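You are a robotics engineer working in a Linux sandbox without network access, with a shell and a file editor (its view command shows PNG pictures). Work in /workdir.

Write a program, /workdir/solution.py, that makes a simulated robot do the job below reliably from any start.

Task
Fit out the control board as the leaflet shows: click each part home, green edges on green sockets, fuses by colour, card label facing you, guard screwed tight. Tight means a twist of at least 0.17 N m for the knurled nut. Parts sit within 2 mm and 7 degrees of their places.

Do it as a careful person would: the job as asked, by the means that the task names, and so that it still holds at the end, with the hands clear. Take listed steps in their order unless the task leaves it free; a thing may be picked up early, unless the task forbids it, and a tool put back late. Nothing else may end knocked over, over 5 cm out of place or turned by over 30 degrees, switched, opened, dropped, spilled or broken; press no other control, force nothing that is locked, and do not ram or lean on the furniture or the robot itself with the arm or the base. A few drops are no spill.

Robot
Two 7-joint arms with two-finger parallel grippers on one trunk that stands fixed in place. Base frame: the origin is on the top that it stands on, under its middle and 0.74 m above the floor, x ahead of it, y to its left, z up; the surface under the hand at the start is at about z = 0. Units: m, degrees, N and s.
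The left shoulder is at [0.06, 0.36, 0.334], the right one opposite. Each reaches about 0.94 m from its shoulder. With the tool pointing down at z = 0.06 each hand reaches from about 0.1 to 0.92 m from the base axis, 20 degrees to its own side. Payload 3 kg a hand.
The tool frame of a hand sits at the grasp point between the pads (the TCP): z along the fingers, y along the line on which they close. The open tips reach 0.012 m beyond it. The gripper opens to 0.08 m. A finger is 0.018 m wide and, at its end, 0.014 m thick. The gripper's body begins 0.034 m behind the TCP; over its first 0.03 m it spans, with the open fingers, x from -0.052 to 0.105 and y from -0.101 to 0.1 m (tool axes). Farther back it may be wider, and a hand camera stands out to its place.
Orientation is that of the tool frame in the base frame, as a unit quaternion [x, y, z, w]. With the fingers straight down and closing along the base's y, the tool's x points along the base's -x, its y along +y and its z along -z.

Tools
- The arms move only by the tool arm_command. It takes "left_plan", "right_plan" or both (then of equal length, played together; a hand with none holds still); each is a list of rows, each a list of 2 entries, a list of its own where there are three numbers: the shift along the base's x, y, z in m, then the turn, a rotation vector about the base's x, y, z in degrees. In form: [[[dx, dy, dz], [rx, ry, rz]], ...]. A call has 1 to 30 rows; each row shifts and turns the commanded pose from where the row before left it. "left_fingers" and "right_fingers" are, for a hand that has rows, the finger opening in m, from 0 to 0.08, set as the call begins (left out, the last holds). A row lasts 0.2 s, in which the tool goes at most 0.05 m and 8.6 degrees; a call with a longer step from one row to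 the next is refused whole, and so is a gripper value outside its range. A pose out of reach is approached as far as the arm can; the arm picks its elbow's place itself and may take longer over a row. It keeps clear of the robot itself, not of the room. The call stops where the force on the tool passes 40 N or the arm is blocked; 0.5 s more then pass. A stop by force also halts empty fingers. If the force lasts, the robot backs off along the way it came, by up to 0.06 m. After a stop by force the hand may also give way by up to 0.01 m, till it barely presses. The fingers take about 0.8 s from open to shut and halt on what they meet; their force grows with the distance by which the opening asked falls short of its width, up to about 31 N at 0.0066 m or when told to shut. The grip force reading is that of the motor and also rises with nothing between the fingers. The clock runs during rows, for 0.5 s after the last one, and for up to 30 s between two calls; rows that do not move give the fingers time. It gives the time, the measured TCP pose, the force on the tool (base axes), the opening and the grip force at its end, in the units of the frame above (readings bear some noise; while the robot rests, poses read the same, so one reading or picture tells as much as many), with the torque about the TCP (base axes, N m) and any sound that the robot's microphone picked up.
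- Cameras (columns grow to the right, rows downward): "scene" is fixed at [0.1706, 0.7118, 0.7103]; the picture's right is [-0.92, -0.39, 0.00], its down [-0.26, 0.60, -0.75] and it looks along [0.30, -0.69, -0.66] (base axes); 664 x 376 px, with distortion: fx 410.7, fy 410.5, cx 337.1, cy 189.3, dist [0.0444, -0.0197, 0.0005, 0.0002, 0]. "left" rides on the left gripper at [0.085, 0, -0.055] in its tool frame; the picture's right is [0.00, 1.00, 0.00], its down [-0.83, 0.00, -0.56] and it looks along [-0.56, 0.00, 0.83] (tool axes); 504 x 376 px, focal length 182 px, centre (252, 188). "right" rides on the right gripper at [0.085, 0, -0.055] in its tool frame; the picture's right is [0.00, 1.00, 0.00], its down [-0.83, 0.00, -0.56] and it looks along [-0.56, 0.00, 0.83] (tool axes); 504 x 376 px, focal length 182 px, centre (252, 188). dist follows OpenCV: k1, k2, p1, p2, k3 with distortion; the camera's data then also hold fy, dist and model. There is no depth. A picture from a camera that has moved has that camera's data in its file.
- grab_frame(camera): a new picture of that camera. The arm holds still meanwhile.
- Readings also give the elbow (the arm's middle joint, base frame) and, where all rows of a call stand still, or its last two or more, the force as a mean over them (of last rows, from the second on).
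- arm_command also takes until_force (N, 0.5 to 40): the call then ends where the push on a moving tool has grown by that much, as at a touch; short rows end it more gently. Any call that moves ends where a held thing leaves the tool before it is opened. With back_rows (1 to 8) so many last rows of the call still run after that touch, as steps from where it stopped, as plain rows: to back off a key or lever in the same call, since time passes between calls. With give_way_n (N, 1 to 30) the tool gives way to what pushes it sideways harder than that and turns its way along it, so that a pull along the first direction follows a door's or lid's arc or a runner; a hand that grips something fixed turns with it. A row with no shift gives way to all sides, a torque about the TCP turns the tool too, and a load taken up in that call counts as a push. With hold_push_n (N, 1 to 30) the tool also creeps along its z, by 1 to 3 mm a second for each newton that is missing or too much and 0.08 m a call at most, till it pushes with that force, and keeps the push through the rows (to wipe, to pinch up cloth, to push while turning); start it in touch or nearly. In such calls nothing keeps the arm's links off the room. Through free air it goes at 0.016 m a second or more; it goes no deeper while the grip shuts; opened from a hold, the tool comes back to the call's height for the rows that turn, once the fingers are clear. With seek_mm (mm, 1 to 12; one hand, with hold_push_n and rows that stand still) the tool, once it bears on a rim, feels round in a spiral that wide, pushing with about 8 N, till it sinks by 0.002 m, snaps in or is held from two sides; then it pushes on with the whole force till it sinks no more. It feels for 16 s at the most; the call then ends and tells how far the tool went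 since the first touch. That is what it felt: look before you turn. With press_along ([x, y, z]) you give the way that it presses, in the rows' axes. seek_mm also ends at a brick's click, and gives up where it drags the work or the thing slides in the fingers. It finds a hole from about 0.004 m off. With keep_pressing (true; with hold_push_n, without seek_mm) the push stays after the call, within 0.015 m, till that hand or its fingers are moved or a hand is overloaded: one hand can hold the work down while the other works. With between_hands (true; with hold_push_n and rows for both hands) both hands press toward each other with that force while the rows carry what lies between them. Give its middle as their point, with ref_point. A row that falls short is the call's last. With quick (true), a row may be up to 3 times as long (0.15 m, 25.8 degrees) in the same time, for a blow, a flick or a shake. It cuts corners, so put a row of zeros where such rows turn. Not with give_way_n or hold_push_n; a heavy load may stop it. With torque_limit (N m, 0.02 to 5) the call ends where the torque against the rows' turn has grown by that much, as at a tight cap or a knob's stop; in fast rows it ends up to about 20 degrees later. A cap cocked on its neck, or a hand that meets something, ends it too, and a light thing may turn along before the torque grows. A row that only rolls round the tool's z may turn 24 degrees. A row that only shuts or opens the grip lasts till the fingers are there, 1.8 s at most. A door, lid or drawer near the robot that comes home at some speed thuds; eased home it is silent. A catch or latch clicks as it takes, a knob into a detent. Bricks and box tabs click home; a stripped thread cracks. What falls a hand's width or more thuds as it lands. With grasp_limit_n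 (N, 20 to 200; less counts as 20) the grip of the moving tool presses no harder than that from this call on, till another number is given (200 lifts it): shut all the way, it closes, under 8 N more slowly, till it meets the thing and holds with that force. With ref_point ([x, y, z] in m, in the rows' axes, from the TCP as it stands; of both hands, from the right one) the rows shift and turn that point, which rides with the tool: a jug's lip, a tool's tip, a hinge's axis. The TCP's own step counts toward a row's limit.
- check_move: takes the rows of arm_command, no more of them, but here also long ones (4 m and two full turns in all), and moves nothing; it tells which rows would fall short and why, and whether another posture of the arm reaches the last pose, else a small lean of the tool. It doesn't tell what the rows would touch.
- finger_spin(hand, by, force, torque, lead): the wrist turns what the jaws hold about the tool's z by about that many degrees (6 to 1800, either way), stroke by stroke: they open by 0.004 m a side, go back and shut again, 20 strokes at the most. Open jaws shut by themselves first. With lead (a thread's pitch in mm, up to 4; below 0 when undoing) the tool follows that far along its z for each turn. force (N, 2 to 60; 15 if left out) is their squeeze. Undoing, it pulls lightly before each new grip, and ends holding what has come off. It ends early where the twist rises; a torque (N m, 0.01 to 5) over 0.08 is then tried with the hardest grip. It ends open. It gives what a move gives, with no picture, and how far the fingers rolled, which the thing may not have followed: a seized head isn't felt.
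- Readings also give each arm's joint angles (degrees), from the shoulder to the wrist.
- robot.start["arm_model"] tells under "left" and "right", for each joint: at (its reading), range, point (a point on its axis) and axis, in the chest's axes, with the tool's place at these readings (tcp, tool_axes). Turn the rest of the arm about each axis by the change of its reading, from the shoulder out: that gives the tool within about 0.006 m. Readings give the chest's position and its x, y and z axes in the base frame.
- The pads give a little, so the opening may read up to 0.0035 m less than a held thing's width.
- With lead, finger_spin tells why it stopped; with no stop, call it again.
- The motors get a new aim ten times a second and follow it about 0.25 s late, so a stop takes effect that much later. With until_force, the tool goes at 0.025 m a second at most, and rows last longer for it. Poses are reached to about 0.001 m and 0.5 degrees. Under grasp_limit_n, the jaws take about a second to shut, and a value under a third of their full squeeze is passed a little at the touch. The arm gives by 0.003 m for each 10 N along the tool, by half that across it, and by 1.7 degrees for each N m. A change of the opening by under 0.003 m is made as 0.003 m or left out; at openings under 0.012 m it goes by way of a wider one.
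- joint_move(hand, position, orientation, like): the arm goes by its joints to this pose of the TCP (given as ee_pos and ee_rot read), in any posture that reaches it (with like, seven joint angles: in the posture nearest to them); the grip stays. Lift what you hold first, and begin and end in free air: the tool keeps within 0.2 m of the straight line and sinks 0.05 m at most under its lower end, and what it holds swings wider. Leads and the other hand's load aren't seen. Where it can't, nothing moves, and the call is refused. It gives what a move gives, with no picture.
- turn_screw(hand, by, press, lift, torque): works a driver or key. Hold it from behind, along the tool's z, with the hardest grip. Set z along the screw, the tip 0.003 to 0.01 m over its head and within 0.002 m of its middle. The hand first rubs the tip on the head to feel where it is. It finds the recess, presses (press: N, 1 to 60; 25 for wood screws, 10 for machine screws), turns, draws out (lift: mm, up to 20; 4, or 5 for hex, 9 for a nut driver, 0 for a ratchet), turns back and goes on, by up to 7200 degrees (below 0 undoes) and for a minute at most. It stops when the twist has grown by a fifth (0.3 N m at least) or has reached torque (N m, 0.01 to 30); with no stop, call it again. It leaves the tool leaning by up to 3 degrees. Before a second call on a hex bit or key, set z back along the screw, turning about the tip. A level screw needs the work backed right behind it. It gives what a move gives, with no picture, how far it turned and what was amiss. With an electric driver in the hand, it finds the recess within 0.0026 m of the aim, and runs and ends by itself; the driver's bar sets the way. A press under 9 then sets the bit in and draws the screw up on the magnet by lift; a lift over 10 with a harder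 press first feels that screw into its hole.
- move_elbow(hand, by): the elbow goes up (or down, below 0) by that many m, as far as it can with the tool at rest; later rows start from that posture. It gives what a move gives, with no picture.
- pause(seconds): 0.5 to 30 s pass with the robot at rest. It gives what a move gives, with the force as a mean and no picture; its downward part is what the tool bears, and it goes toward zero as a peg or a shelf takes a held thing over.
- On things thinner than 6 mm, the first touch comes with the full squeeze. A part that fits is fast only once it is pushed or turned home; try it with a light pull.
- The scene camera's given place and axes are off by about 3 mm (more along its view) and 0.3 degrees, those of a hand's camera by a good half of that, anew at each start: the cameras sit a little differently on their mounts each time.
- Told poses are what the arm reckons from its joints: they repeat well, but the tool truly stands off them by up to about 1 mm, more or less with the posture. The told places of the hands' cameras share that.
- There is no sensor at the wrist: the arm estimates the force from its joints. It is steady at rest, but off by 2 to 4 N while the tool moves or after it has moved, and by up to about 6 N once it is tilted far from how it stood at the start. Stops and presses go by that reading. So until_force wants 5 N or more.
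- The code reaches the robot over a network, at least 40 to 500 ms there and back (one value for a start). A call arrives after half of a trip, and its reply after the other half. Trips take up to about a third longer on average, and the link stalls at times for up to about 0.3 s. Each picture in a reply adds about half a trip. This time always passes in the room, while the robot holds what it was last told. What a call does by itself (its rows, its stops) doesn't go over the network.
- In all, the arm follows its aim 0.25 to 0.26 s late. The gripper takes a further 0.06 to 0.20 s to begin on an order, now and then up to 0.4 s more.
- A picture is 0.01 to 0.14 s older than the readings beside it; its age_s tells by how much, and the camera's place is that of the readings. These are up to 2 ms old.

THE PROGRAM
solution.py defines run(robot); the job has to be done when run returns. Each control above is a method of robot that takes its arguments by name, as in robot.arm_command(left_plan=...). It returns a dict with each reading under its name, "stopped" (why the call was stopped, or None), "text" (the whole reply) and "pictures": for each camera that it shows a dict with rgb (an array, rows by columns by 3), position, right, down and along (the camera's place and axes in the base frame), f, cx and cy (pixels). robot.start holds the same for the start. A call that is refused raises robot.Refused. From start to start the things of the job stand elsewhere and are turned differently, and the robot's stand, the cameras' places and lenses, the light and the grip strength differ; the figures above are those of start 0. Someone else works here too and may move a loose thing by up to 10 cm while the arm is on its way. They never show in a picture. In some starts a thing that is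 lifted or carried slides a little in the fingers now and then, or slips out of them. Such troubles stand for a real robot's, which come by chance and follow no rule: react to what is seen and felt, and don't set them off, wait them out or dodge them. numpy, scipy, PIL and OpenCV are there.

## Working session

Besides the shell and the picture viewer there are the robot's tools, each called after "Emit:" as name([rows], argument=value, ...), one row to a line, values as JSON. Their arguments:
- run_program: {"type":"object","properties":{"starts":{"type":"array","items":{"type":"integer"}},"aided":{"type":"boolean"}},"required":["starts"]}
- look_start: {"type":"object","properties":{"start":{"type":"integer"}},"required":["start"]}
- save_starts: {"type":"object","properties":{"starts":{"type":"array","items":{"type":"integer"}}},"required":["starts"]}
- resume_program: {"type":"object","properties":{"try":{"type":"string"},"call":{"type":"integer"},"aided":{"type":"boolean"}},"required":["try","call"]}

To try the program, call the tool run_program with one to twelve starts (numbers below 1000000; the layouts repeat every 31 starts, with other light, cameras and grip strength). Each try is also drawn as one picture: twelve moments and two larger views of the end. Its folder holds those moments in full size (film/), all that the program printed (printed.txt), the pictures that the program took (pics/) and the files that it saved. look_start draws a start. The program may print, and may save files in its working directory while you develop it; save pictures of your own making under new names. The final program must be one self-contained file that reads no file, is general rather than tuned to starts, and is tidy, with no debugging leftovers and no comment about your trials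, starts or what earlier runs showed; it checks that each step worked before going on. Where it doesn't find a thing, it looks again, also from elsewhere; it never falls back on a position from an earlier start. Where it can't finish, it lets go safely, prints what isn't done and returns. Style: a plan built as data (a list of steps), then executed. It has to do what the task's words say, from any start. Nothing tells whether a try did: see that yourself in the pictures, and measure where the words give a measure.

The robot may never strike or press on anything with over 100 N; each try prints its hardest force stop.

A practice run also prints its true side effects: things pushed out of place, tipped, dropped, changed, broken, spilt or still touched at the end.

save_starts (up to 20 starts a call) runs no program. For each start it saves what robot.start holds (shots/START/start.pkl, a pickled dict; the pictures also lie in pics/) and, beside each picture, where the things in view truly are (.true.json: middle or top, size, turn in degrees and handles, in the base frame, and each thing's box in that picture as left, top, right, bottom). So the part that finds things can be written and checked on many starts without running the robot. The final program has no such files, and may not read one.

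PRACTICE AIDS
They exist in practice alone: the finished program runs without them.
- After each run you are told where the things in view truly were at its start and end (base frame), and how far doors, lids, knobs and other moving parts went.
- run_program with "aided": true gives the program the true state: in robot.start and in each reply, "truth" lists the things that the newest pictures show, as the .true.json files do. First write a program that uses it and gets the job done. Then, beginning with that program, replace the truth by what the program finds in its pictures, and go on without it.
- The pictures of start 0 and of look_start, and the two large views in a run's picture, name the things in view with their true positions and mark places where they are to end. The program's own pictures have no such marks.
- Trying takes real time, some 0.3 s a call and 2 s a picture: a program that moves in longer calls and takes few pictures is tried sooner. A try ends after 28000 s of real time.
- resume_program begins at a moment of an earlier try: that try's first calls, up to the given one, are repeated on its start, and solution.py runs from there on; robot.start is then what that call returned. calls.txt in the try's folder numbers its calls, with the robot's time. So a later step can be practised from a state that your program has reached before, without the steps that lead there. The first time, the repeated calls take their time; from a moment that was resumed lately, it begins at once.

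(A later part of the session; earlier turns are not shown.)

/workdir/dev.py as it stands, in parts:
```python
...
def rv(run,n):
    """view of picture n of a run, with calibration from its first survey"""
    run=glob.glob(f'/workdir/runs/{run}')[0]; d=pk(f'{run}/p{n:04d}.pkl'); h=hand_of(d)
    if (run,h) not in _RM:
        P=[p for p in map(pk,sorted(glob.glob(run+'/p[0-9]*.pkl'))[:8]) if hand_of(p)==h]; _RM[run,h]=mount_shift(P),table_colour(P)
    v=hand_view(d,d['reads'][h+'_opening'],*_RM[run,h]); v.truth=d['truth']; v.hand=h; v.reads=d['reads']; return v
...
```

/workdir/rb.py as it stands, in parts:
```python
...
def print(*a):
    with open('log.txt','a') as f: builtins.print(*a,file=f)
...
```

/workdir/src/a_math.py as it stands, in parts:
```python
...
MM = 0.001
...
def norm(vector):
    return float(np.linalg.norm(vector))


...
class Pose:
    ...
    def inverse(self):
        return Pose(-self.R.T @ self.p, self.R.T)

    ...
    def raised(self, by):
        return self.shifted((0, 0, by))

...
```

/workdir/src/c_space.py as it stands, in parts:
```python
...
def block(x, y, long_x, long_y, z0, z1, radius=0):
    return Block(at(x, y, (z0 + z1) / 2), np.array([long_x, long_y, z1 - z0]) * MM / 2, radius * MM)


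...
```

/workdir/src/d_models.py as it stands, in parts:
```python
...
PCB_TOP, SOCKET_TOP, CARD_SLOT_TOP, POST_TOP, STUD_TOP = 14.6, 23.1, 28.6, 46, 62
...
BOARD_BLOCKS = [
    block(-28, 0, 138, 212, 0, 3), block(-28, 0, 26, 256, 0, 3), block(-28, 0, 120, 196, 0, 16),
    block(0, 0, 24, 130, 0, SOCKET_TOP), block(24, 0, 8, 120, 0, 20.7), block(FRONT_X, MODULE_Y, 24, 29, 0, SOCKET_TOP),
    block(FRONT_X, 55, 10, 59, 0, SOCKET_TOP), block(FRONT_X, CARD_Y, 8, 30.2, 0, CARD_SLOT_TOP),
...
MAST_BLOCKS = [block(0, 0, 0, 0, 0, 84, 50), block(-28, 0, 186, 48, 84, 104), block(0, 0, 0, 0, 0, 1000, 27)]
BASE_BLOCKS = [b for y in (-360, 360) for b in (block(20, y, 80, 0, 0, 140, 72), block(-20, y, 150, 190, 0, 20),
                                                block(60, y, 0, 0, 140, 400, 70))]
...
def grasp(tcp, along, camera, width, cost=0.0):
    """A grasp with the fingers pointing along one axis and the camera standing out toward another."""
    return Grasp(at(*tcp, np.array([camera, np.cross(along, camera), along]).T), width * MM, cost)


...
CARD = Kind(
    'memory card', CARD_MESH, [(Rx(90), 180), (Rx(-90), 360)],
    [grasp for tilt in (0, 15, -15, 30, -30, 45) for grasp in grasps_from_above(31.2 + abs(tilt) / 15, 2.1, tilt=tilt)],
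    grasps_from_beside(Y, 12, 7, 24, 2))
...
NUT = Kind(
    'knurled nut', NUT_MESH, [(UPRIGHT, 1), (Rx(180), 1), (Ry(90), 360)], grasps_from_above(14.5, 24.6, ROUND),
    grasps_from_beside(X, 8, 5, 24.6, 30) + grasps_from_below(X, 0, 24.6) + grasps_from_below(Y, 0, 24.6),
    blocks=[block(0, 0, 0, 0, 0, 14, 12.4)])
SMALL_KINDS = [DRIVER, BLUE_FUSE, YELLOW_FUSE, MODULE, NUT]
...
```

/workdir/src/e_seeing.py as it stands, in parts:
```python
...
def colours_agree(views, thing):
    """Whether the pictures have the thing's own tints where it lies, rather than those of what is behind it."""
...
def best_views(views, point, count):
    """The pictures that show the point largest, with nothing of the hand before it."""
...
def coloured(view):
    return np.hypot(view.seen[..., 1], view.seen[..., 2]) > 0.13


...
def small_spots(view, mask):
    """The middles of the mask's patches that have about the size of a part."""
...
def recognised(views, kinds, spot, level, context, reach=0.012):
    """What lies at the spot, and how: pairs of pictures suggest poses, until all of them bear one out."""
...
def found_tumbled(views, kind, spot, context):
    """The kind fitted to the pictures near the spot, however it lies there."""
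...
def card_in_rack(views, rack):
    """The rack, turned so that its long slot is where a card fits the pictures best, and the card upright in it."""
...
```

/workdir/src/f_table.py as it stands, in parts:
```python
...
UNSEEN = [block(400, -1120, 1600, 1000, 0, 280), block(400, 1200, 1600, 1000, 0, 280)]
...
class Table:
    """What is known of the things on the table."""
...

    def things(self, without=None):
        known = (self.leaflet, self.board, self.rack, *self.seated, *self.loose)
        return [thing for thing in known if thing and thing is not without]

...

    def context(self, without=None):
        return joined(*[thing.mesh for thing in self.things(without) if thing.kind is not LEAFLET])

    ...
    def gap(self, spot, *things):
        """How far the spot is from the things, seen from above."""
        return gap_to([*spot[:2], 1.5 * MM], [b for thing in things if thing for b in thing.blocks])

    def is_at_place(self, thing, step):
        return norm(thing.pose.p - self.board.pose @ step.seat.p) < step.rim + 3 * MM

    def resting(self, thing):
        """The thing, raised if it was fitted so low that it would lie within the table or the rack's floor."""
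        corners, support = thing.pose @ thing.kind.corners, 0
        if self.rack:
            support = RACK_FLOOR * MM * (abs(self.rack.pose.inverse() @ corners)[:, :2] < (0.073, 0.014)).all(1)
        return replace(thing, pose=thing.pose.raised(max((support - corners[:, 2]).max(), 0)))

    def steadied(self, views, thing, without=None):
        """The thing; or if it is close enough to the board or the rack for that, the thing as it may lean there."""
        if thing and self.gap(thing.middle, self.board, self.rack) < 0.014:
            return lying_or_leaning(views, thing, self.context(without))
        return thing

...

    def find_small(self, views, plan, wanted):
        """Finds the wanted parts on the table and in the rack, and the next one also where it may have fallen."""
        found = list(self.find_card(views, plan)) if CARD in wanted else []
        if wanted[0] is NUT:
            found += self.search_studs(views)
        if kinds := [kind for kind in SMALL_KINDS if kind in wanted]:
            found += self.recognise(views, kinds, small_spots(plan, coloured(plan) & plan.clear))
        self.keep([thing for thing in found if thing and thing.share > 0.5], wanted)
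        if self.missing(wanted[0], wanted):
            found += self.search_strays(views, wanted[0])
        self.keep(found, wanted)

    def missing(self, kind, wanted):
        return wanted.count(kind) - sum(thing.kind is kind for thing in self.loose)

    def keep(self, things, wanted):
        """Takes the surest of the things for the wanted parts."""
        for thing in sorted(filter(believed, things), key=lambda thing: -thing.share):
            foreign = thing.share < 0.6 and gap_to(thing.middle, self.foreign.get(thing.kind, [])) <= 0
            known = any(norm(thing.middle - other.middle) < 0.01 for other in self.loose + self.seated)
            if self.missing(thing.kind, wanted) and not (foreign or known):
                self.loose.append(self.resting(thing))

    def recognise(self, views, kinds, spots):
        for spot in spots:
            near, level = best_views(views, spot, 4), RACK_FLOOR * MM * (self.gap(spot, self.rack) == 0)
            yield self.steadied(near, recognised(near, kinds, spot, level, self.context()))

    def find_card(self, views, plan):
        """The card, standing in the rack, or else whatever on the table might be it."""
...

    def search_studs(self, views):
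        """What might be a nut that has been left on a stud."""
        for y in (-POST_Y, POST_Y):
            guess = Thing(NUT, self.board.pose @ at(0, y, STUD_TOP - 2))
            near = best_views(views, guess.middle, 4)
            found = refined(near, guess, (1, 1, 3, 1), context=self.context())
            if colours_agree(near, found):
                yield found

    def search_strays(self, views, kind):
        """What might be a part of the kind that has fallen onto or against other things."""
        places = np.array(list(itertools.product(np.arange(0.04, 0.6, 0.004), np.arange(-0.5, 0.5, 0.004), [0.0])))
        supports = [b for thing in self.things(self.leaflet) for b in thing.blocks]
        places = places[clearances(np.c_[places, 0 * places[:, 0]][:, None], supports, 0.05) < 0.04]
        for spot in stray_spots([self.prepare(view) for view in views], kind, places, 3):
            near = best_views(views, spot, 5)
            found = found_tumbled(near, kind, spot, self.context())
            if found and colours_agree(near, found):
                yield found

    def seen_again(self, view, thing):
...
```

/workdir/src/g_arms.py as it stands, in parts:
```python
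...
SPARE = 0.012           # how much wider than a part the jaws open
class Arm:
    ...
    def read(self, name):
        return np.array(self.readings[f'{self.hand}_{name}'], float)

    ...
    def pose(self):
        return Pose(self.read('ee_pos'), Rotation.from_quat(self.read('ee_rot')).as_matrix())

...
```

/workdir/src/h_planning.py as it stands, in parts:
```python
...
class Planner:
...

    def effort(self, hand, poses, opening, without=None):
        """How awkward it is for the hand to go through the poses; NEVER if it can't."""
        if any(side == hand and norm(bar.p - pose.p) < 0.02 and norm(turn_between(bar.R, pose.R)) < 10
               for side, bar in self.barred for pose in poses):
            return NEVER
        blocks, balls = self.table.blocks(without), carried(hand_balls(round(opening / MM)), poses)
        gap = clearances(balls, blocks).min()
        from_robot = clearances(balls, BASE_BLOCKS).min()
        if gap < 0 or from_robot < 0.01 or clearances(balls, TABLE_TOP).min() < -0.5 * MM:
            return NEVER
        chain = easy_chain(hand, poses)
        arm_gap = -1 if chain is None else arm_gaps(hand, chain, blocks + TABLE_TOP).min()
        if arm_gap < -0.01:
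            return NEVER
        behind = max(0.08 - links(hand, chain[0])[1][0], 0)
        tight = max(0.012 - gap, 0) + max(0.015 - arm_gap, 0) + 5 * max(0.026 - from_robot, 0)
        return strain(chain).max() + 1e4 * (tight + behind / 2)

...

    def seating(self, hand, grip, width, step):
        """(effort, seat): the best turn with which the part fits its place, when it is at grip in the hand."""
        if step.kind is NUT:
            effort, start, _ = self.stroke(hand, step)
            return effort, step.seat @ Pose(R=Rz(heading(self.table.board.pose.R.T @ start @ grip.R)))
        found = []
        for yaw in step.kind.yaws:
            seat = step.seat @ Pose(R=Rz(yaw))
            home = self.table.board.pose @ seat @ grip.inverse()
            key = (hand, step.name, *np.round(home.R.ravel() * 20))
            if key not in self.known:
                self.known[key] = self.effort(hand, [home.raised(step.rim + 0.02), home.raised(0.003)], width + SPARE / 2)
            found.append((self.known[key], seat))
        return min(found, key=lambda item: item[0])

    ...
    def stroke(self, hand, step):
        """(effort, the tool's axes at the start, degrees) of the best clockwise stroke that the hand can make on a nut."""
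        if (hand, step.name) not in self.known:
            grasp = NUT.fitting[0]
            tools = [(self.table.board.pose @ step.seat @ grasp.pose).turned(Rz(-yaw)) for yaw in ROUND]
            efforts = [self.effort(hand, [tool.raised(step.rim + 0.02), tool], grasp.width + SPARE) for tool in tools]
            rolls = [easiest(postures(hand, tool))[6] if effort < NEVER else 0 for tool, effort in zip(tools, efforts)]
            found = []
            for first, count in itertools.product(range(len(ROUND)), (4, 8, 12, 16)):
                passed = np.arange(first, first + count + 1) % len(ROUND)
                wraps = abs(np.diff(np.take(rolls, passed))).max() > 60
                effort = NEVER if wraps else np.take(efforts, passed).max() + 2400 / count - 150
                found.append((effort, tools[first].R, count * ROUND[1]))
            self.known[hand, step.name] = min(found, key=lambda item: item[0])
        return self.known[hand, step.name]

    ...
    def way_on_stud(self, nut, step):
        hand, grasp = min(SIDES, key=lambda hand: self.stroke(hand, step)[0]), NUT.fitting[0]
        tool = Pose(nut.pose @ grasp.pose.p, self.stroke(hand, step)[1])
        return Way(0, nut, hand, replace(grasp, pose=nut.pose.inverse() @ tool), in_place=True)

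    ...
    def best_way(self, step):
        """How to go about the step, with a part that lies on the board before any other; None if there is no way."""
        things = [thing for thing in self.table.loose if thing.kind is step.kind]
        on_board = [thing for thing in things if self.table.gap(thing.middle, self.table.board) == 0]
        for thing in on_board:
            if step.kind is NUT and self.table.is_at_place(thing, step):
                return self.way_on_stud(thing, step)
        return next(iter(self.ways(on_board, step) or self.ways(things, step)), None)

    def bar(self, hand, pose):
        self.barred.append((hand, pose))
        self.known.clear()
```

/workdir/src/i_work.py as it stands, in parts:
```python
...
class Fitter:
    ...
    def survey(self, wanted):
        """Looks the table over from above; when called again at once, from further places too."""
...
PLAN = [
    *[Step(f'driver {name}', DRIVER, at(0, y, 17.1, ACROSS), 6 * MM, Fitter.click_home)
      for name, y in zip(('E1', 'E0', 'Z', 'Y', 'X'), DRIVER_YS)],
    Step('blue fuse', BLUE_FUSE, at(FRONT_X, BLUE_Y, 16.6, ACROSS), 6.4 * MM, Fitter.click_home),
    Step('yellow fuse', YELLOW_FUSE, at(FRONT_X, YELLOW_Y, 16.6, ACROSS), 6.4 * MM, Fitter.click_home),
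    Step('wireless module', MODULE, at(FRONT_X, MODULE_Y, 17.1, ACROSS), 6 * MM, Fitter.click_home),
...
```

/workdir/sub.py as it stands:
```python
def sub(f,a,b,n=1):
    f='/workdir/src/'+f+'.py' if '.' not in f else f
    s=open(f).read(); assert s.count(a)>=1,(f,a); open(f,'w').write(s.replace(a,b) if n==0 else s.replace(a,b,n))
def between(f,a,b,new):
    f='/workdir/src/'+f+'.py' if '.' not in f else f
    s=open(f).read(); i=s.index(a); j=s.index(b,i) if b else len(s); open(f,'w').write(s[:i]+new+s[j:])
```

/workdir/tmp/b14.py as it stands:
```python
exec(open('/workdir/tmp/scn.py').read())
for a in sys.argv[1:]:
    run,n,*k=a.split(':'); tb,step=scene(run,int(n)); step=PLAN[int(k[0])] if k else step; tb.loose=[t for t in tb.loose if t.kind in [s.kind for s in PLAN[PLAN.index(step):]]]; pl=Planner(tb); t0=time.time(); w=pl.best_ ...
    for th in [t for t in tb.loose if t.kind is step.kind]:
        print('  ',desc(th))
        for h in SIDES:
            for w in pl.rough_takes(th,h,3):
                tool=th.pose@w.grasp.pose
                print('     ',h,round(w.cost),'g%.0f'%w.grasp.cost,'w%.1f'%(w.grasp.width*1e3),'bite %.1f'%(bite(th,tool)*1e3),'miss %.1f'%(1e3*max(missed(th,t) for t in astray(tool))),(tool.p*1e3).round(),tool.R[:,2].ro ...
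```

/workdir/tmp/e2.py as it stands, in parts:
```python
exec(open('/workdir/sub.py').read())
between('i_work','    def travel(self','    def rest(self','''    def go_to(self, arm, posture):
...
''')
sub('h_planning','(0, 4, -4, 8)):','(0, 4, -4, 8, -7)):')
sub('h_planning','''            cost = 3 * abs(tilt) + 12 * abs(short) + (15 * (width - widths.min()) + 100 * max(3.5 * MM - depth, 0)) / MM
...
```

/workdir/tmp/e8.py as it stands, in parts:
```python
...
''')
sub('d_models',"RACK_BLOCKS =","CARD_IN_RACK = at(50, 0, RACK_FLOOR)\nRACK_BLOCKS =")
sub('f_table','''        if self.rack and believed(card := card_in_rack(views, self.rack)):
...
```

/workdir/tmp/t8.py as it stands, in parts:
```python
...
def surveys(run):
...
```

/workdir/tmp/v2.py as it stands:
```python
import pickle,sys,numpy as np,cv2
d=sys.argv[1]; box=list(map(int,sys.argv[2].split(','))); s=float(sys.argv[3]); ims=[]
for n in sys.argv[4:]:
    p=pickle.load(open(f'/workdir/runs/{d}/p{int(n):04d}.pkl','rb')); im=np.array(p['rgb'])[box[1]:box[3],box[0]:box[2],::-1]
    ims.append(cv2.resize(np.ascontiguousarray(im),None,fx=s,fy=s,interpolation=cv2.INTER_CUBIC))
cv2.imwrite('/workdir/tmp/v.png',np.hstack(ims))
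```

```bash
cd /workdir && awk '$1>=181 && $1<=224' runs/039_start249/log.txt | grep -E "pic|found" | cut -c1-130;  awk '$1>=306 && $1<=349' runs/039_start249/log.txt | grep -E "pic|found" | cut -c1-130; awk '$1>=421 && $1<=463' runs/039_start249/log.txt | grep -E "found" | cut -c1-130
```

```text
 187  315.9    . pic left
 189  318.2    . pic left
 191  320.2    . pic left
 193  322.3    . pic left
 195  324.4    . pic left
 197  326.5    . pic left
 199  328.5    . pic left
 201  330.5    . pic left
 207  339.6    . pic right
 209  342.1    . pic right
 211  344.0    . pic right
 214  347.0    . pic right
 216  349.3    . pic right
 218  351.4    . pic right
 220  353.4    . pic right
 222  355.3    . pic right
 224  359.8     found leaflet[596.0 61.0 132.0]h2 up[0. 0. 1.] s1.00
 224  359.8     found board[314.5 139.7 32.0]h-0 up[0. 0. 1.] s0.68
 224  359.8     found rack[126.8 -11.7 9.0]h-93 up[0. 0. 1.] s0.20
 224  359.8     found stepper driver[342.3 83.7 30.0]h-90 up[0. 0. 1.] s1.00
 224  359.8     found stepper driver[342.4 111.7 30.0]h-90 up[0. 0. 1.] s1.00
 224  359.8     found guard[408.3 -122.6 3.8]h86 up[0. 0. 1.] s0.77
 224  359.8     found stepper driver[185.5 208.2 13.0]h26 up[ 0.  0. -1.] s0.85
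 224  359.8     found stepper driver[399.9 265.7 8.8]h109 up[ 0.97  0.   -0.26] s0.84
 224  359.8     found stepper driver[452.6 223.7 8.6]h-50 up[ 0.97  0.   -0.26] s0.83
 224  359.8     found yellow fuse[312.0 -133.4 2.2]h-124 up[0.   1.   0.05] s0.82
 224  359.8     found knurled nut[432.8 109.8 7.9]h5 up[0. 0. 1.] s0.81
 224  359.8     found knurled nut[178.7 71.9 8.5]h2 up[0. 0. 1.] s0.78
 224  359.8     found wireless module[161.5 255.0 7.8]h9 up[0. 0. 1.] s0.72
 224  359.8     found blue fuse[248.4 -48.6 2.2]h7 up[0.   1.   0.05] s0.60
 224  359.8     found memory card[124.5 -61.7 20.8]h-93 up[0. 0. 1.] s0.42
 313  553.3    . pic left
 315  555.6    . pic left
 317  557.4    . pic left
 319  559.5    . pic left
 321  561.6    . pic left
 323  563.7    . pic left
 325  565.5    . pic left
 327  567.5    . pic left
 333  576.5    . pic right
 335  578.9    . pic right
 337  580.9    . pic right
 339  582.8    . pic right
 341  585.0    . pic right
 343  587.1    . pic right
 345  588.9    . pic right
 347  590.8    . pic right
 349  595.3     found leaflet[596.0 61.0 132.0]h2 up[0. 0. 1.] s1.00
 349  595.3     found board[314.5 139.7 32.0]h-0 up[0. 0. 1.] s0.68
 349  595.3     found rack[126.7 -11.8 9.0]h-93 up[0. 0. 1.] s0.20
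 349  595.3     found stepper driver[342.3 83.7 30.0]h-90 up[0. 0. 1.] s1.00
 349  595.3     found stepper driver[342.4 111.7 30.0]h-90 up[0. 0. 1.] s1.00
 349  595.3     found stepper driver[342.5 139.7 30.0]h-90 up[0. 0. 1.] s1.00
 349  595.3     found guard[408.4 -122.7 4.2]h86 up[0. 0. 1.] s0.78
 349  595.3     found knurled nut[432.6 109.8 8.2]h-5 up[0. 0. 1.] s0.85
 349  595.3     found stepper driver[433.7 222.0 11.0]h25 up[ 0.   -0.97 -0.26] s0.83
 349  595.3     found yellow fuse[312.0 -133.5 2.3]h-124 up[0.   1.   0.05] s0.80
 349  595.3     found knurled nut[178.5 72.0 8.7]h2 up[0. 0. 1.] s0.76
 349  595.3     found wireless module[161.3 254.9 7.8]h9 up[0. 0. 1.] s0.73
 349  595.3     found blue fuse[248.4 -48.5 2.2]h7 up[0.   1.   0.05] s0.60
 349  595.3     found memory card[124.3 -61.7 20.8]h-93 up[0. 0. 1.] s0.43
 421  732.9   PRINT driver X: no stepper driver is found within reach
 463  786.7     found leaflet[596.0 61.0 132.0]h2 up[0. 0. 1.] s1.00
 463  786.7     found board[314.5 139.7 32.0]h-0 up[0. 0. 1.] s0.68
 463  786.7     found rack[126.6 -11.5 8.8]h-93 up[0. 0. 1.] s0.19
 463  786.7     found stepper driver[342.3 83.7 30.0]h-90 up[0. 0. 1.] s1.00
 463  786.7     found stepper driver[342.4 111.7 30.0]h-90 up[0. 0. 1.] s1.00
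 463  786.7     found stepper driver[342.5 139.7 30.0]h-90 up[0. 0. 1.] s1.00
 463  786.7     found stepper driver[342.6 167.7 30.0]h-90 up[0. 0. 1.] s1.00
 463  786.7     found guard[408.2 -122.7 4.2]h86 up[0. 0. 1.] s0.75
 463  786.7     found knurled nut[432.7 109.7 8.1]h2 up[0. 0. 1.] s0.83
 463  786.7     found knurled nut[178.5 71.8 8.0]h-2 up[0. 0. 1.] s0.80
 463  786.7     found yellow fuse[312.0 -133.6 2.2]h-124 up[0.   1.   0.05] s0.79
 463  786.7     found wireless module[161.3 255.1 7.4]h9 up[0. 0. 1.] s0.73
 463  786.7     found blue fuse[248.5 -48.7 2.2]h7 up[0.   1.   0.05] s0.61
 463  786.7     found memory card[124.1 -61.5 20.8]h-93 up[0. 0. 1.] s0.45
 463  786.7   PRINT driver X: no stepper driver is found within reach
```

```bash
cd /workdir && ./py tmp/v2.py 039_start249 0,0,504,376 1.5 191 317
```

```text
(no output)
```

View /workdir/tmp/v.png

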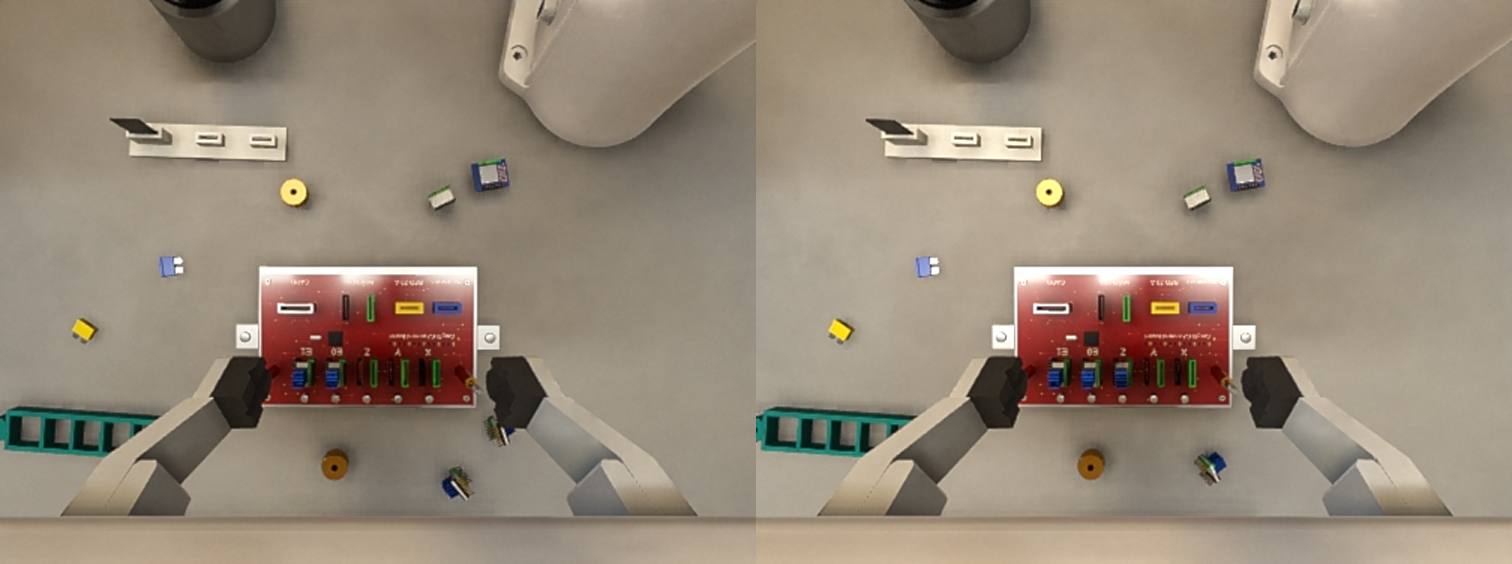

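```bash
cd /workdir && cat tmp/t8.py; cat src/b_render.py | sed -n 1,60p
```

```text
# replay surveys: python tmp/t8.py RUNGLOB [first-call ...]
exec(open('/workdir/dev.py').read())
import re,os
def surveys(run):
    L=open(f'/workdir/runs/{run}/log.txt').read().split('\n'); out=[]; cur=None; step=0
    for l in L:
        m=re.search(r'carry_out (.*) \.$',l)
        if m: step=[s.name for s in PLAN].index(m.group(1))
        if re.search(r' survey \.',l): cur=dict(n=int(l.split()[0]),pics=[],step=step); out.append(cur)
        elif cur is not None and '. pic' in l: cur['pics'].append(int(l.split()[0]))
        elif ' found ' in l or 'PRINT' in l or 'fetch' in l: cur=None
    return [s for s in out if len(s['pics'])>3]
def replay(run,s,board=None):
    V=[rv(run,n) for n in s['pics']]; tb=Table(); tb.board=board
    if board: tb.seated=[Thing(st.kind,board.pose@st.seat) for st in PLAN[:s['step']]]
    tb.survey(V,[st.kind for st in PLAN[s['step']:]]); return tb,V
def compare(tb,V):
    T={tuple(t['centre']):t for v in V for t in v.truth if t['name'] in('stepper driver','fuse','wireless module','memory card','driver guard','knurled nut')}
    o=[]
    for c,t in T.items():
        if any(norm(x.middle-c)<0.012 for x in tb.seated): continue
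        m=[x for x in tb.loose if norm(x.middle-c)<0.006 and x.kind.name.split()[-1]==t['name'].split()[-1]]
        if not m: o.append(f"MISS {t['name']} {c} tilt {t.get('tilt')}")
        elif abs(np.degrees(np.arccos(m[0].pose.R[2,2].clip(-1,1)))-t.get('tilt',0))>12 and abs(np.degrees(np.arccos(-m[0].pose.R[2,2].clip(-1,1)))-t.get('tilt',0))>12: o.append(f"TILT {t['name']} {c} tilt {t.get('tilt')} got {m[0].pose.R[2].round(2)} s{m[0].share:.2f}")
    for x in tb.loose:
        if not any(norm(x.middle-c)<0.006 for c in T): o.append(f'FALSE {x.kind.name} {x.middle.round(3)} s{x.share:.2f}')
    return o
if __name__=='__main__':
  for run in map(os.path.basename,sorted(glob.glob('/workdir/runs/'+sys.argv[1]))):
    board=None; last=None
    for s in surveys(run):
        key=(s['step'],len(s['pics']))
        if board and (key==last and len(s['pics'])>8 or len(sys.argv)>2 and str(s['n']) not in sys.argv[2:]): continue
        last=key; t=time.time(); tb,V=replay(run,s,board); board=tb.board
        print(run[-2:],s['n'],'step',s['step'],len(V),compare(tb,V),'t%.0f'%(time.time()-t),flush=True)


# ---------------------------------------------------------------- meshes and model fitting

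COLOURS = {                                   # as seen on a top face, over the table's own colour
    'table': (1.0, 1.0, 1.0), 'red': (1.05, 0.25, 0.27), 'black': (0.25, 0.23, 0.22), 'green': (0.40, 0.98, 0.42),
    'blue': (0.42, 0.60, 1.28), 'yellow': (1.55, 1.45, 0.48), 'brass': (1.18, 0.95, 0.40), 'white': (1.5, 1.5, 1.5),
    'steel': (1.3, 1.33, 1.4), 'teal': (0.15, 0.80, 0.75), 'navy': (0.62, 0.64, 0.95), 'slot': (0.3, 0.25, 0.2),
    'pad': (0.4, 0.4, 0.4), 'label': (1.6, 1.6, 1.6), 'pin': (1.45, 1.30, 0.75), 'mirror': (0.9, 0.3, 0.18),
    'mint': (0.75, 1.25, 0.75)}
MATERIALS = list(COLOURS)
FACINGS = np.vstack([np.eye(3), -np.eye(3)])


class Mesh:
    """Convex quads, each with a label for its material and for the way it faces."""

    def __init__(self, quads, labels):
        self.quads, self.labels = quads, labels

    def __add__(self, other):
        return Mesh(np.vstack([self.quads, other.quads]), np.r_[self.labels, other.labels])

    def placed(self, pose):
        return Mesh(pose @ self.quads, self.labels)

    @property
    def normals(self):
        q = self.quads
        n = np.cross(q[:, 2] - q[:, 0], q[:, 3] - q[:, 1])
        return n / np.linalg.norm(n, axis=1, keepdims=True)


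NOTHING = Mesh(np.zeros((0, 4, 3)), np.zeros(0, int))


def joined(*meshes):
    return sum(meshes, NOTHING)


def faces(material, quads):
    mesh = Mesh(np.array(quads, float) * MM, None)
    mesh.labels = 6 * MATERIALS.index(material) + np.argmax(mesh.normals @ FACINGS.T + 1e-6 * np.arange(6), axis=1)
    return mesh


def walls(outline, z0, z1):
    return [[(*a, z0), (*b, z0), (*b, z1), (*a, z1)] for a, b in zip(outline, np.roll(outline, -1, 0))]


def rectangle(x, y, long_x, long_y):
    return np.array([[-1, -1], [1, -1], [1, 1], [-1, 1]]) * [long_x / 2, long_y / 2] + [x, y]


def circle(x, y, diameter, sides=12):
    a = np.arange(sides) * 2 * np.pi / sides
    return np.stack([np.cos(a), np.sin(a)], 1) * diameter / 2 + [x, y]


def box(material, x, y, long_x, long_y, z0, z1):
```

```bash
cd /workdir && cat dev.py py; cat > tmp/c1.py <<'E'
exec(open('/workdir/tmp/scn.py').read())
run='039_start249'
s=min(surveys(run),key=lambda s:abs(s['n']-310))
V=[rv(run,n) for n in s['pics']]; tb=Table()
def fs(self,views,plan,wanted):
    m=coloured(plan)&plan.clear
    print([ (p[:2]*1e3).round() for p in small_spots(plan,m)])
    st=(abs(plan.seen[...,0])>0.35)&plan.clear
    en=np.linalg.norm(plan.seen,axis=2)
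    im=np.hstack([np.dstack([m,m,m])*255,np.dstack([st]*3)*255,np.dstack([(en*500).clip(0,255)*plan.clear]*3)]).astype(np.uint8)
    cv2.imwrite('/workdir/tmp/v.png',im)
Table.find_small=fs
tb.survey(V,[st.kind for st in PLAN[s['step']:]])
E
time ./py tmp/c1.py
```

```text
import pickle,glob,time,sys,json
sys.path.insert(0,"/workdir")
for _f in sorted(glob.glob('/workdir/src/[a-z]_*.py')): exec(compile(open(_f).read(),_f,'exec'))
np.set_printoptions(precision=3,suppress=True,linewidth=170)
def pk(f): return pickle.load(open(f,'rb'))
_M={}
def calib(s,c):
    if (s,c) not in _M:
        P=[pk(f'/workdir/sv/{s}/x_s{k}{c}.pkl') for k in range(4)]; _M[s,c]=mount_shift(P),table_colour(P)
    return _M[s,c]
def hand_of(d): return min(('left','right'),key=lambda h:norm(np.array(d['reads'][h+'_ee_pos'])-d['position']))
def vw(f,s=2):
    d=pk(f); h=hand_of(d); return hand_view(d,d['reads'][h+'_opening'],*calib(s,h[0]))
def truth(s):
    o=[]
    for n in('s1r','s2r','s0r','s3r','s1l','s2l','s0l','s3l'):
        for t in pk(f'/workdir/sv/{s}/x_{n}.pkl')['truth']:
            if not any(t['centre']==u['centre'] for u in o): o.append(t)
    return o
def u8(x): return np.clip(x*140,0,255).astype(np.uint8)[:,:,::-1].copy()
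def side(view,mesh,zoom=4,margin=8,win=None):
    w=win or view.window(mesh,margin)
    if (w[1]-w[0]).min()<3: return [np.zeros((10,10,3),np.uint8)]*3
    L=view.render(mesh,w,zoom); col=expected_colours(mesh)
    a=cv2.resize(view.crop(w),None,fx=zoom,fy=zoom,interpolation=cv2.INTER_CUBIC); b=col[L]
    e=(L//6!=np.roll(L//6,1,0))|(L//6!=np.roll(L//6,1,1)); o=a.copy(); o[e]=o[e]*0.3+np.array([1.4,0,1.4])
    return [u8(x) for x in (a,o,b)]
def sheet(ims,cols,name='/workdir/tmp/m.png'):
    H=max(i.shape[0] for i in ims); W=max(i.shape[1] for i in ims); rows=(len(ims)+cols-1)//cols
    out=np.zeros((H*rows,W*cols,3),np.uint8)
    for k,i in enumerate(ims): out[k//cols*H:k//cols*H+i.shape[0],k%cols*W:k%cols*W+i.shape[1]]=i
    cv2.imwrite(name,out); print(out.shape)
def zoomat(v,p,r,size=380,mesh=None):
    p=np.array(p,float); c=v.project(p); k=v.f*r/((p-v.p)@v.R[2]); A=np.array([[2*k/size,0,c[0]-k-.5+k/size],[0,2*k/size,c[1]-k-.5+k/size]])
    im=cv2.warpAffine(v.image,A,(size,size),flags=cv2.INTER_CUBIC|cv2.WARP_INVERSE_MAP)
    if mesh is not None:
        z=size/2/k; w=View(im,v.p,v.R,v.f*z,(v.centre-c+k)*z); L=w.render(mesh,w.whole)//6
        e=(L!=np.roll(L,1,0))|(L!=np.roll(L,1,1)); im[e]=im[e]*0.3+np.array([1.4,0,1.4])
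    return u8(im)
def yaw_of(R): return np.degrees(np.arctan2(R[1,0],R[0,0]))
def survey_views(s):
    import os
    V=[vw(f'/workdir/sv/{s}/x_s{k}{c}.pkl',s) for k in range(4) for c in 'lr']; f=f'/workdir/tmp/leaf{s}.pkl'
    if not os.path.exists(f): L=find_leaflet(V,NOTHING); pickle.dump((L.p,L.R),open(f,'wb'))
    L=Pose(*pk(f))
    for v in V: v.seen,v.clear=contrast(v,STAND_MESH+LEAFLET_MESH.placed(L))
    return V,L
_RM={}
def rv(run,n):
    """view of picture n of a run, with calibration from its first survey"""
    run=glob.glob(f'/workdir/runs/{run}')[0]; d=pk(f'{run}/p{n:04d}.pkl'); h=hand_of(d)
    if (run,h) not in _RM:
        P=[p for p in map(pk,sorted(glob.glob(run+'/p[0-9]*.pkl'))[:8]) if hand_of(p)==h]; _RM[run,h]=mount_shift(P),table_colour(P)
    v=hand_view(d,d['reads'][h+'_opening'],*_RM[run,h]); v.truth=d['truth']; v.hand=h; v.reads=d['reads']; return v
def near_truth(v,p): return min(v.truth,key=lambda t:norm(np.array(t['centre'])-p))
#!/bin/sh
cd /workdir; OMP_NUM_THREADS=1 PYTHONPATH=/workdir:$PYTHONPATH exec python "$@"
[array([159., 255.]), array([176.,  70.]), array([249., -52.]), array([299., 610.]), array([ 309., -132.]), array([ 327., -569.]), array([ 364., -593.]), array([ 407., -593.]), array([435., 110.]), array([433., 224.]), array([ 699., -463.])]
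real	0m20.676s
user	0m20.071s
sys	0m0.754s
```

View /workdir/tmp/v.png

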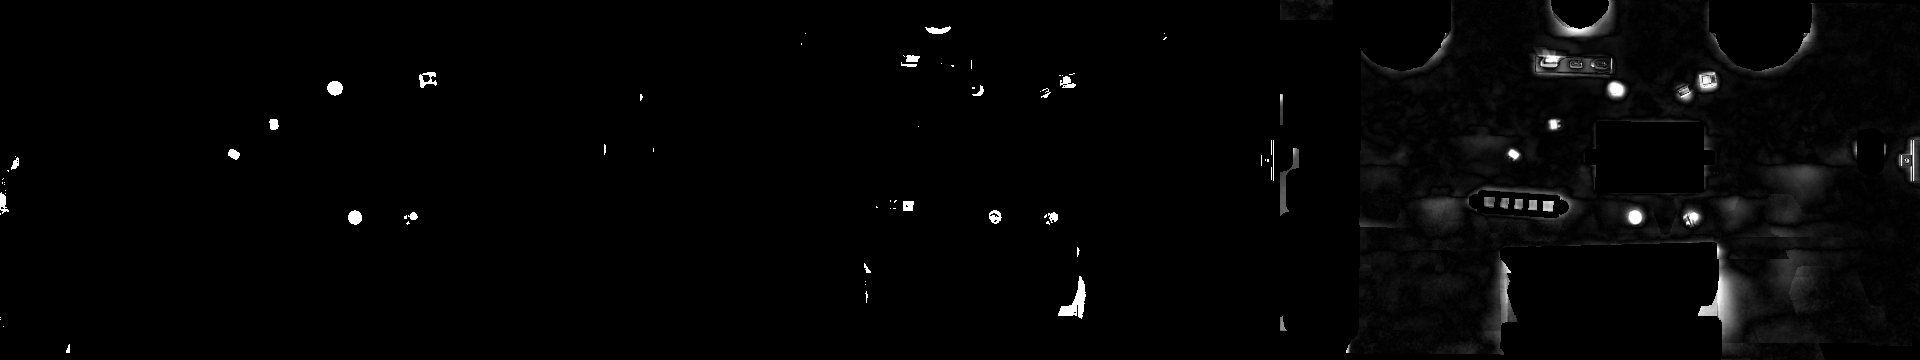

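```bash
cd /workdir && cp -r src src_bak_039 && cat > tmp/e1.py <<'E'
exec(open('/workdir/sub.py').read())
sub('d_models','''    block(-28, 0, 138, 212, 0, 3), block(-28, 0, 26, 256, 0, 3), block(-28, 0, 120, 196, 0, 16),
''','''    block(-28, 0, 120, 196, 0, PCB_TOP), block(-28, 0, 138, 212, 0, 3), block(-28, 0, 26, 256, 0, 3), block(-29, -37, 14, 30, 0, 17),
''')
between('f_table','    def things(self','    def context(','''    def things(self, *without):
        known = (self.leaflet, self.board, self.rack, *self.seated, *self.loose)
        return [thing for thing in known if thing and thing not in without]

    def blocks(self, *without):
        near = [b for thing in self.things(*without) for b in thing.blocks]
        return MAST_BLOCKS + BASE_BLOCKS + UNSEEN + self.clutter + near

    def loose_ones(self, kind):
        return [thing for thing in self.loose if thing.kind is kind]

''')
between('f_table','    def resting(self','    def steadied(','''    def floor(self, points):
        """The height of the board, the rack's floor or the table under the points."""
        plates = [holder.blocks[0] for holder in (self.board, self.rack) if holder]
        return np.max([2 * b.half[2] * (abs(b.pose.inverse() @ points) < b.half - 2 * MM)[..., :2].all(-1) for b in plates], 0)

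    def resting(self, thing):
        """The thing, raised if it was fitted so low that it would be sunk into what it lies on."""
        corners = thing.pose @ thing.kind.corners
        sunk = self.floor(corners) - corners[:, 2]
        return replace(thing, pose=thing.pose.raised(sunk[sunk < 6 * MM].max(initial=0)))

''')
between('f_table','    def find_small(self','    def keep(','''    def find_small(self, views, plan, wanted):
        """Finds the wanted parts by their colours or else by any contrast, and the next one also where it may have fallen."""
        if CARD in wanted and self.rack:
            self.rack, card = card_in_rack(views, self.rack)
            self.keep([card], wanted)
        found = list(self.search_studs(views)) if wanted[0] is NUT else []
        for mask, kinds in ((coloured(plan), SMALL_KINDS), (np.linalg.norm(plan.seen, axis=2) > 0.3, SMALL_KINDS + [CARD])):
            if kinds := [kind for kind in kinds if self.missing(kind, wanted)]:
                spots = [spot for spot in small_spots(plan, mask & plan.clear) if self.gap(spot, *self.loose) > 2 * MM]
                found += self.recognise(views, kinds, spots)
            self.keep([thing for thing in found if thing and thing.share > 0.5], wanted)
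        if self.missing(wanted[0], wanted):
            found += self.search_strays(views, wanted[0])
        self.keep(found, wanted)

    def missing(self, kind, wanted):
        return wanted.count(kind) - len(self.loose_ones(kind))

''')
between('f_table','    def recognise(self','    def search_studs(','''    def recognise(self, views, kinds, spots):
        for spot in spots:
            near = best_views(views, spot, 4)
            yield self.steadied(near, recognised(near, kinds, spot, self.floor(spot), self.context()))

''')
sub('f_table','''            found = found_tumbled(near, kind, spot, self.context())
            if found and colours_agree(near, found):
                yield found
''','''            fits = [found_tumbled(near, kind, spot, self.context()), *self.recognise(views, [kind], [spot])]
            yield from (fit for fit in fits if fit and colours_agree(near, fit))
''')
sub('h_planning','def effort(self, hand, poses, opening, without=None):','def effort(self, hand, poses, opening, *without):')
sub('h_planning','self.table.blocks(without), carried','self.table.blocks(*without), carried')
sub('h_planning','''                self.known[key] = self.effort(hand, [home.raised(step.rim + 0.02), home.raised(0.003)], width + SPARE / 2)
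''','''                self.known[key] = self.working(hand, home.raised(0.003), width + SPARE / 2, step)
''')
sub('h_planning','''efforts = [self.effort(hand, [tool.raised(step.rim + 0.02), tool], grasp.width + SPARE) for tool in tools]''','''efforts = [self.working(hand, tool, grasp.width + SPARE, step) for tool in tools]''')
sub('h_planning','''    def seating(self''','''    def working(self, hand, tool, opening, step):
        """The effort at the step's place. A part of its kind that has fallen there will be in the hand by then."""
        return self.effort(hand, [tool.raised(step.rim + 0.02), tool], opening, *self.table.loose_ones(step.kind))

    def seating(self''')
between('h_planning','''        things = [thing for thing in self.table.loose if thing.kind is step.kind]''','    def bar(','''        things = self.table.loose_ones(step.kind)
        on_board = [thing for thing in things if self.table.gap(thing.middle, self.table.board) == 0]
        in_the_way = [thing for thing in on_board if norm(thing.middle - self.table.board.pose @ step.seat.p) < 0.03]
        for thing in in_the_way:
            if step.kind is NUT and self.table.is_at_place(thing, step):
                return self.way_on_stud(thing, step)
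        ways = self.ways(in_the_way, step) if in_the_way else self.ways(on_board, step) or self.ways(things, step)
        return next(iter(ways), None)

''')
E
./py tmp/e1.py; ls tmp/scene_039*; for s in 251 255 256 260 250 254; do grep -n "PRINT" runs/039_start$s/log.txt | tail -10 | head -3| cut -c1-120; done
```

```text
452: 213  424.6   PRINT driver Y: the stepper driver slipped out of the left hand
851: 398  791.1   PRINT driver X: the stepper driver slipped (forced)
970: 440  857.2   PRINT driver X: no stepper driver is found within reach
989: 468  909.6   PRINT yellow fuse: the yellow fuse slipped (forced)
1303: 622 1176.8   PRINT wireless module: the left hand does not get to [0.23 0.13 0.06]
1366: 654 1228.0   PRINT wireless module: the wireless module slipped (forced)
474: 225  394.3   PRINT driver Y: the stepper driver slipped (forced)
593: 267  450.0   PRINT driver Y: no stepper driver is found within reach
704: 304  529.1   PRINT driver Y: no stepper driver is found within reach
133:  52  119.5   PRINT driver E1: the stepper driver slipped out of the left hand
252:  94  188.1   PRINT driver E1: no stepper driver is found within reach
363: 131  275.6   PRINT driver E1: no stepper driver is found within reach
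2115: 911 1618.3   PRINT yellow fuse: the right hand did not get hold of the yellow fuse
2458:1065 1858.7   PRINT memory card: the right hand did not get hold of the memory card
2614:1123 1966.0   PRINT memory card: the memory card slipped (forced)
831: 388  653.2   PRINT blue fuse: the blue fuse slipped out of the right hand
1283: 600  990.8   PRINT memory card: the memory card slipped (forced)
1403: 643 1043.3   PRINT memory card: no memory card is found within reachls: cannot access 'tmp/scene_039*': No such file or directory
```

```bash
cd /workdir && (./py tmp/b14.py 039_start249:310 039_start251:400 039_start255:660 039_start256:230 > tmp/o1.txt 2>&1 &) ; ./py tmp/b14.py 039_start260:55 039_start260:96 039_start250:1125 039_start254:602 > tmp/o2.txt 2>&1; cat tmp/o1.txt tmp/o2.txt | cut -c1-170
```

```text
Still running in the background as job /tmp/bash_jobs.1000/7eb523b69304 (pid 5087).
```

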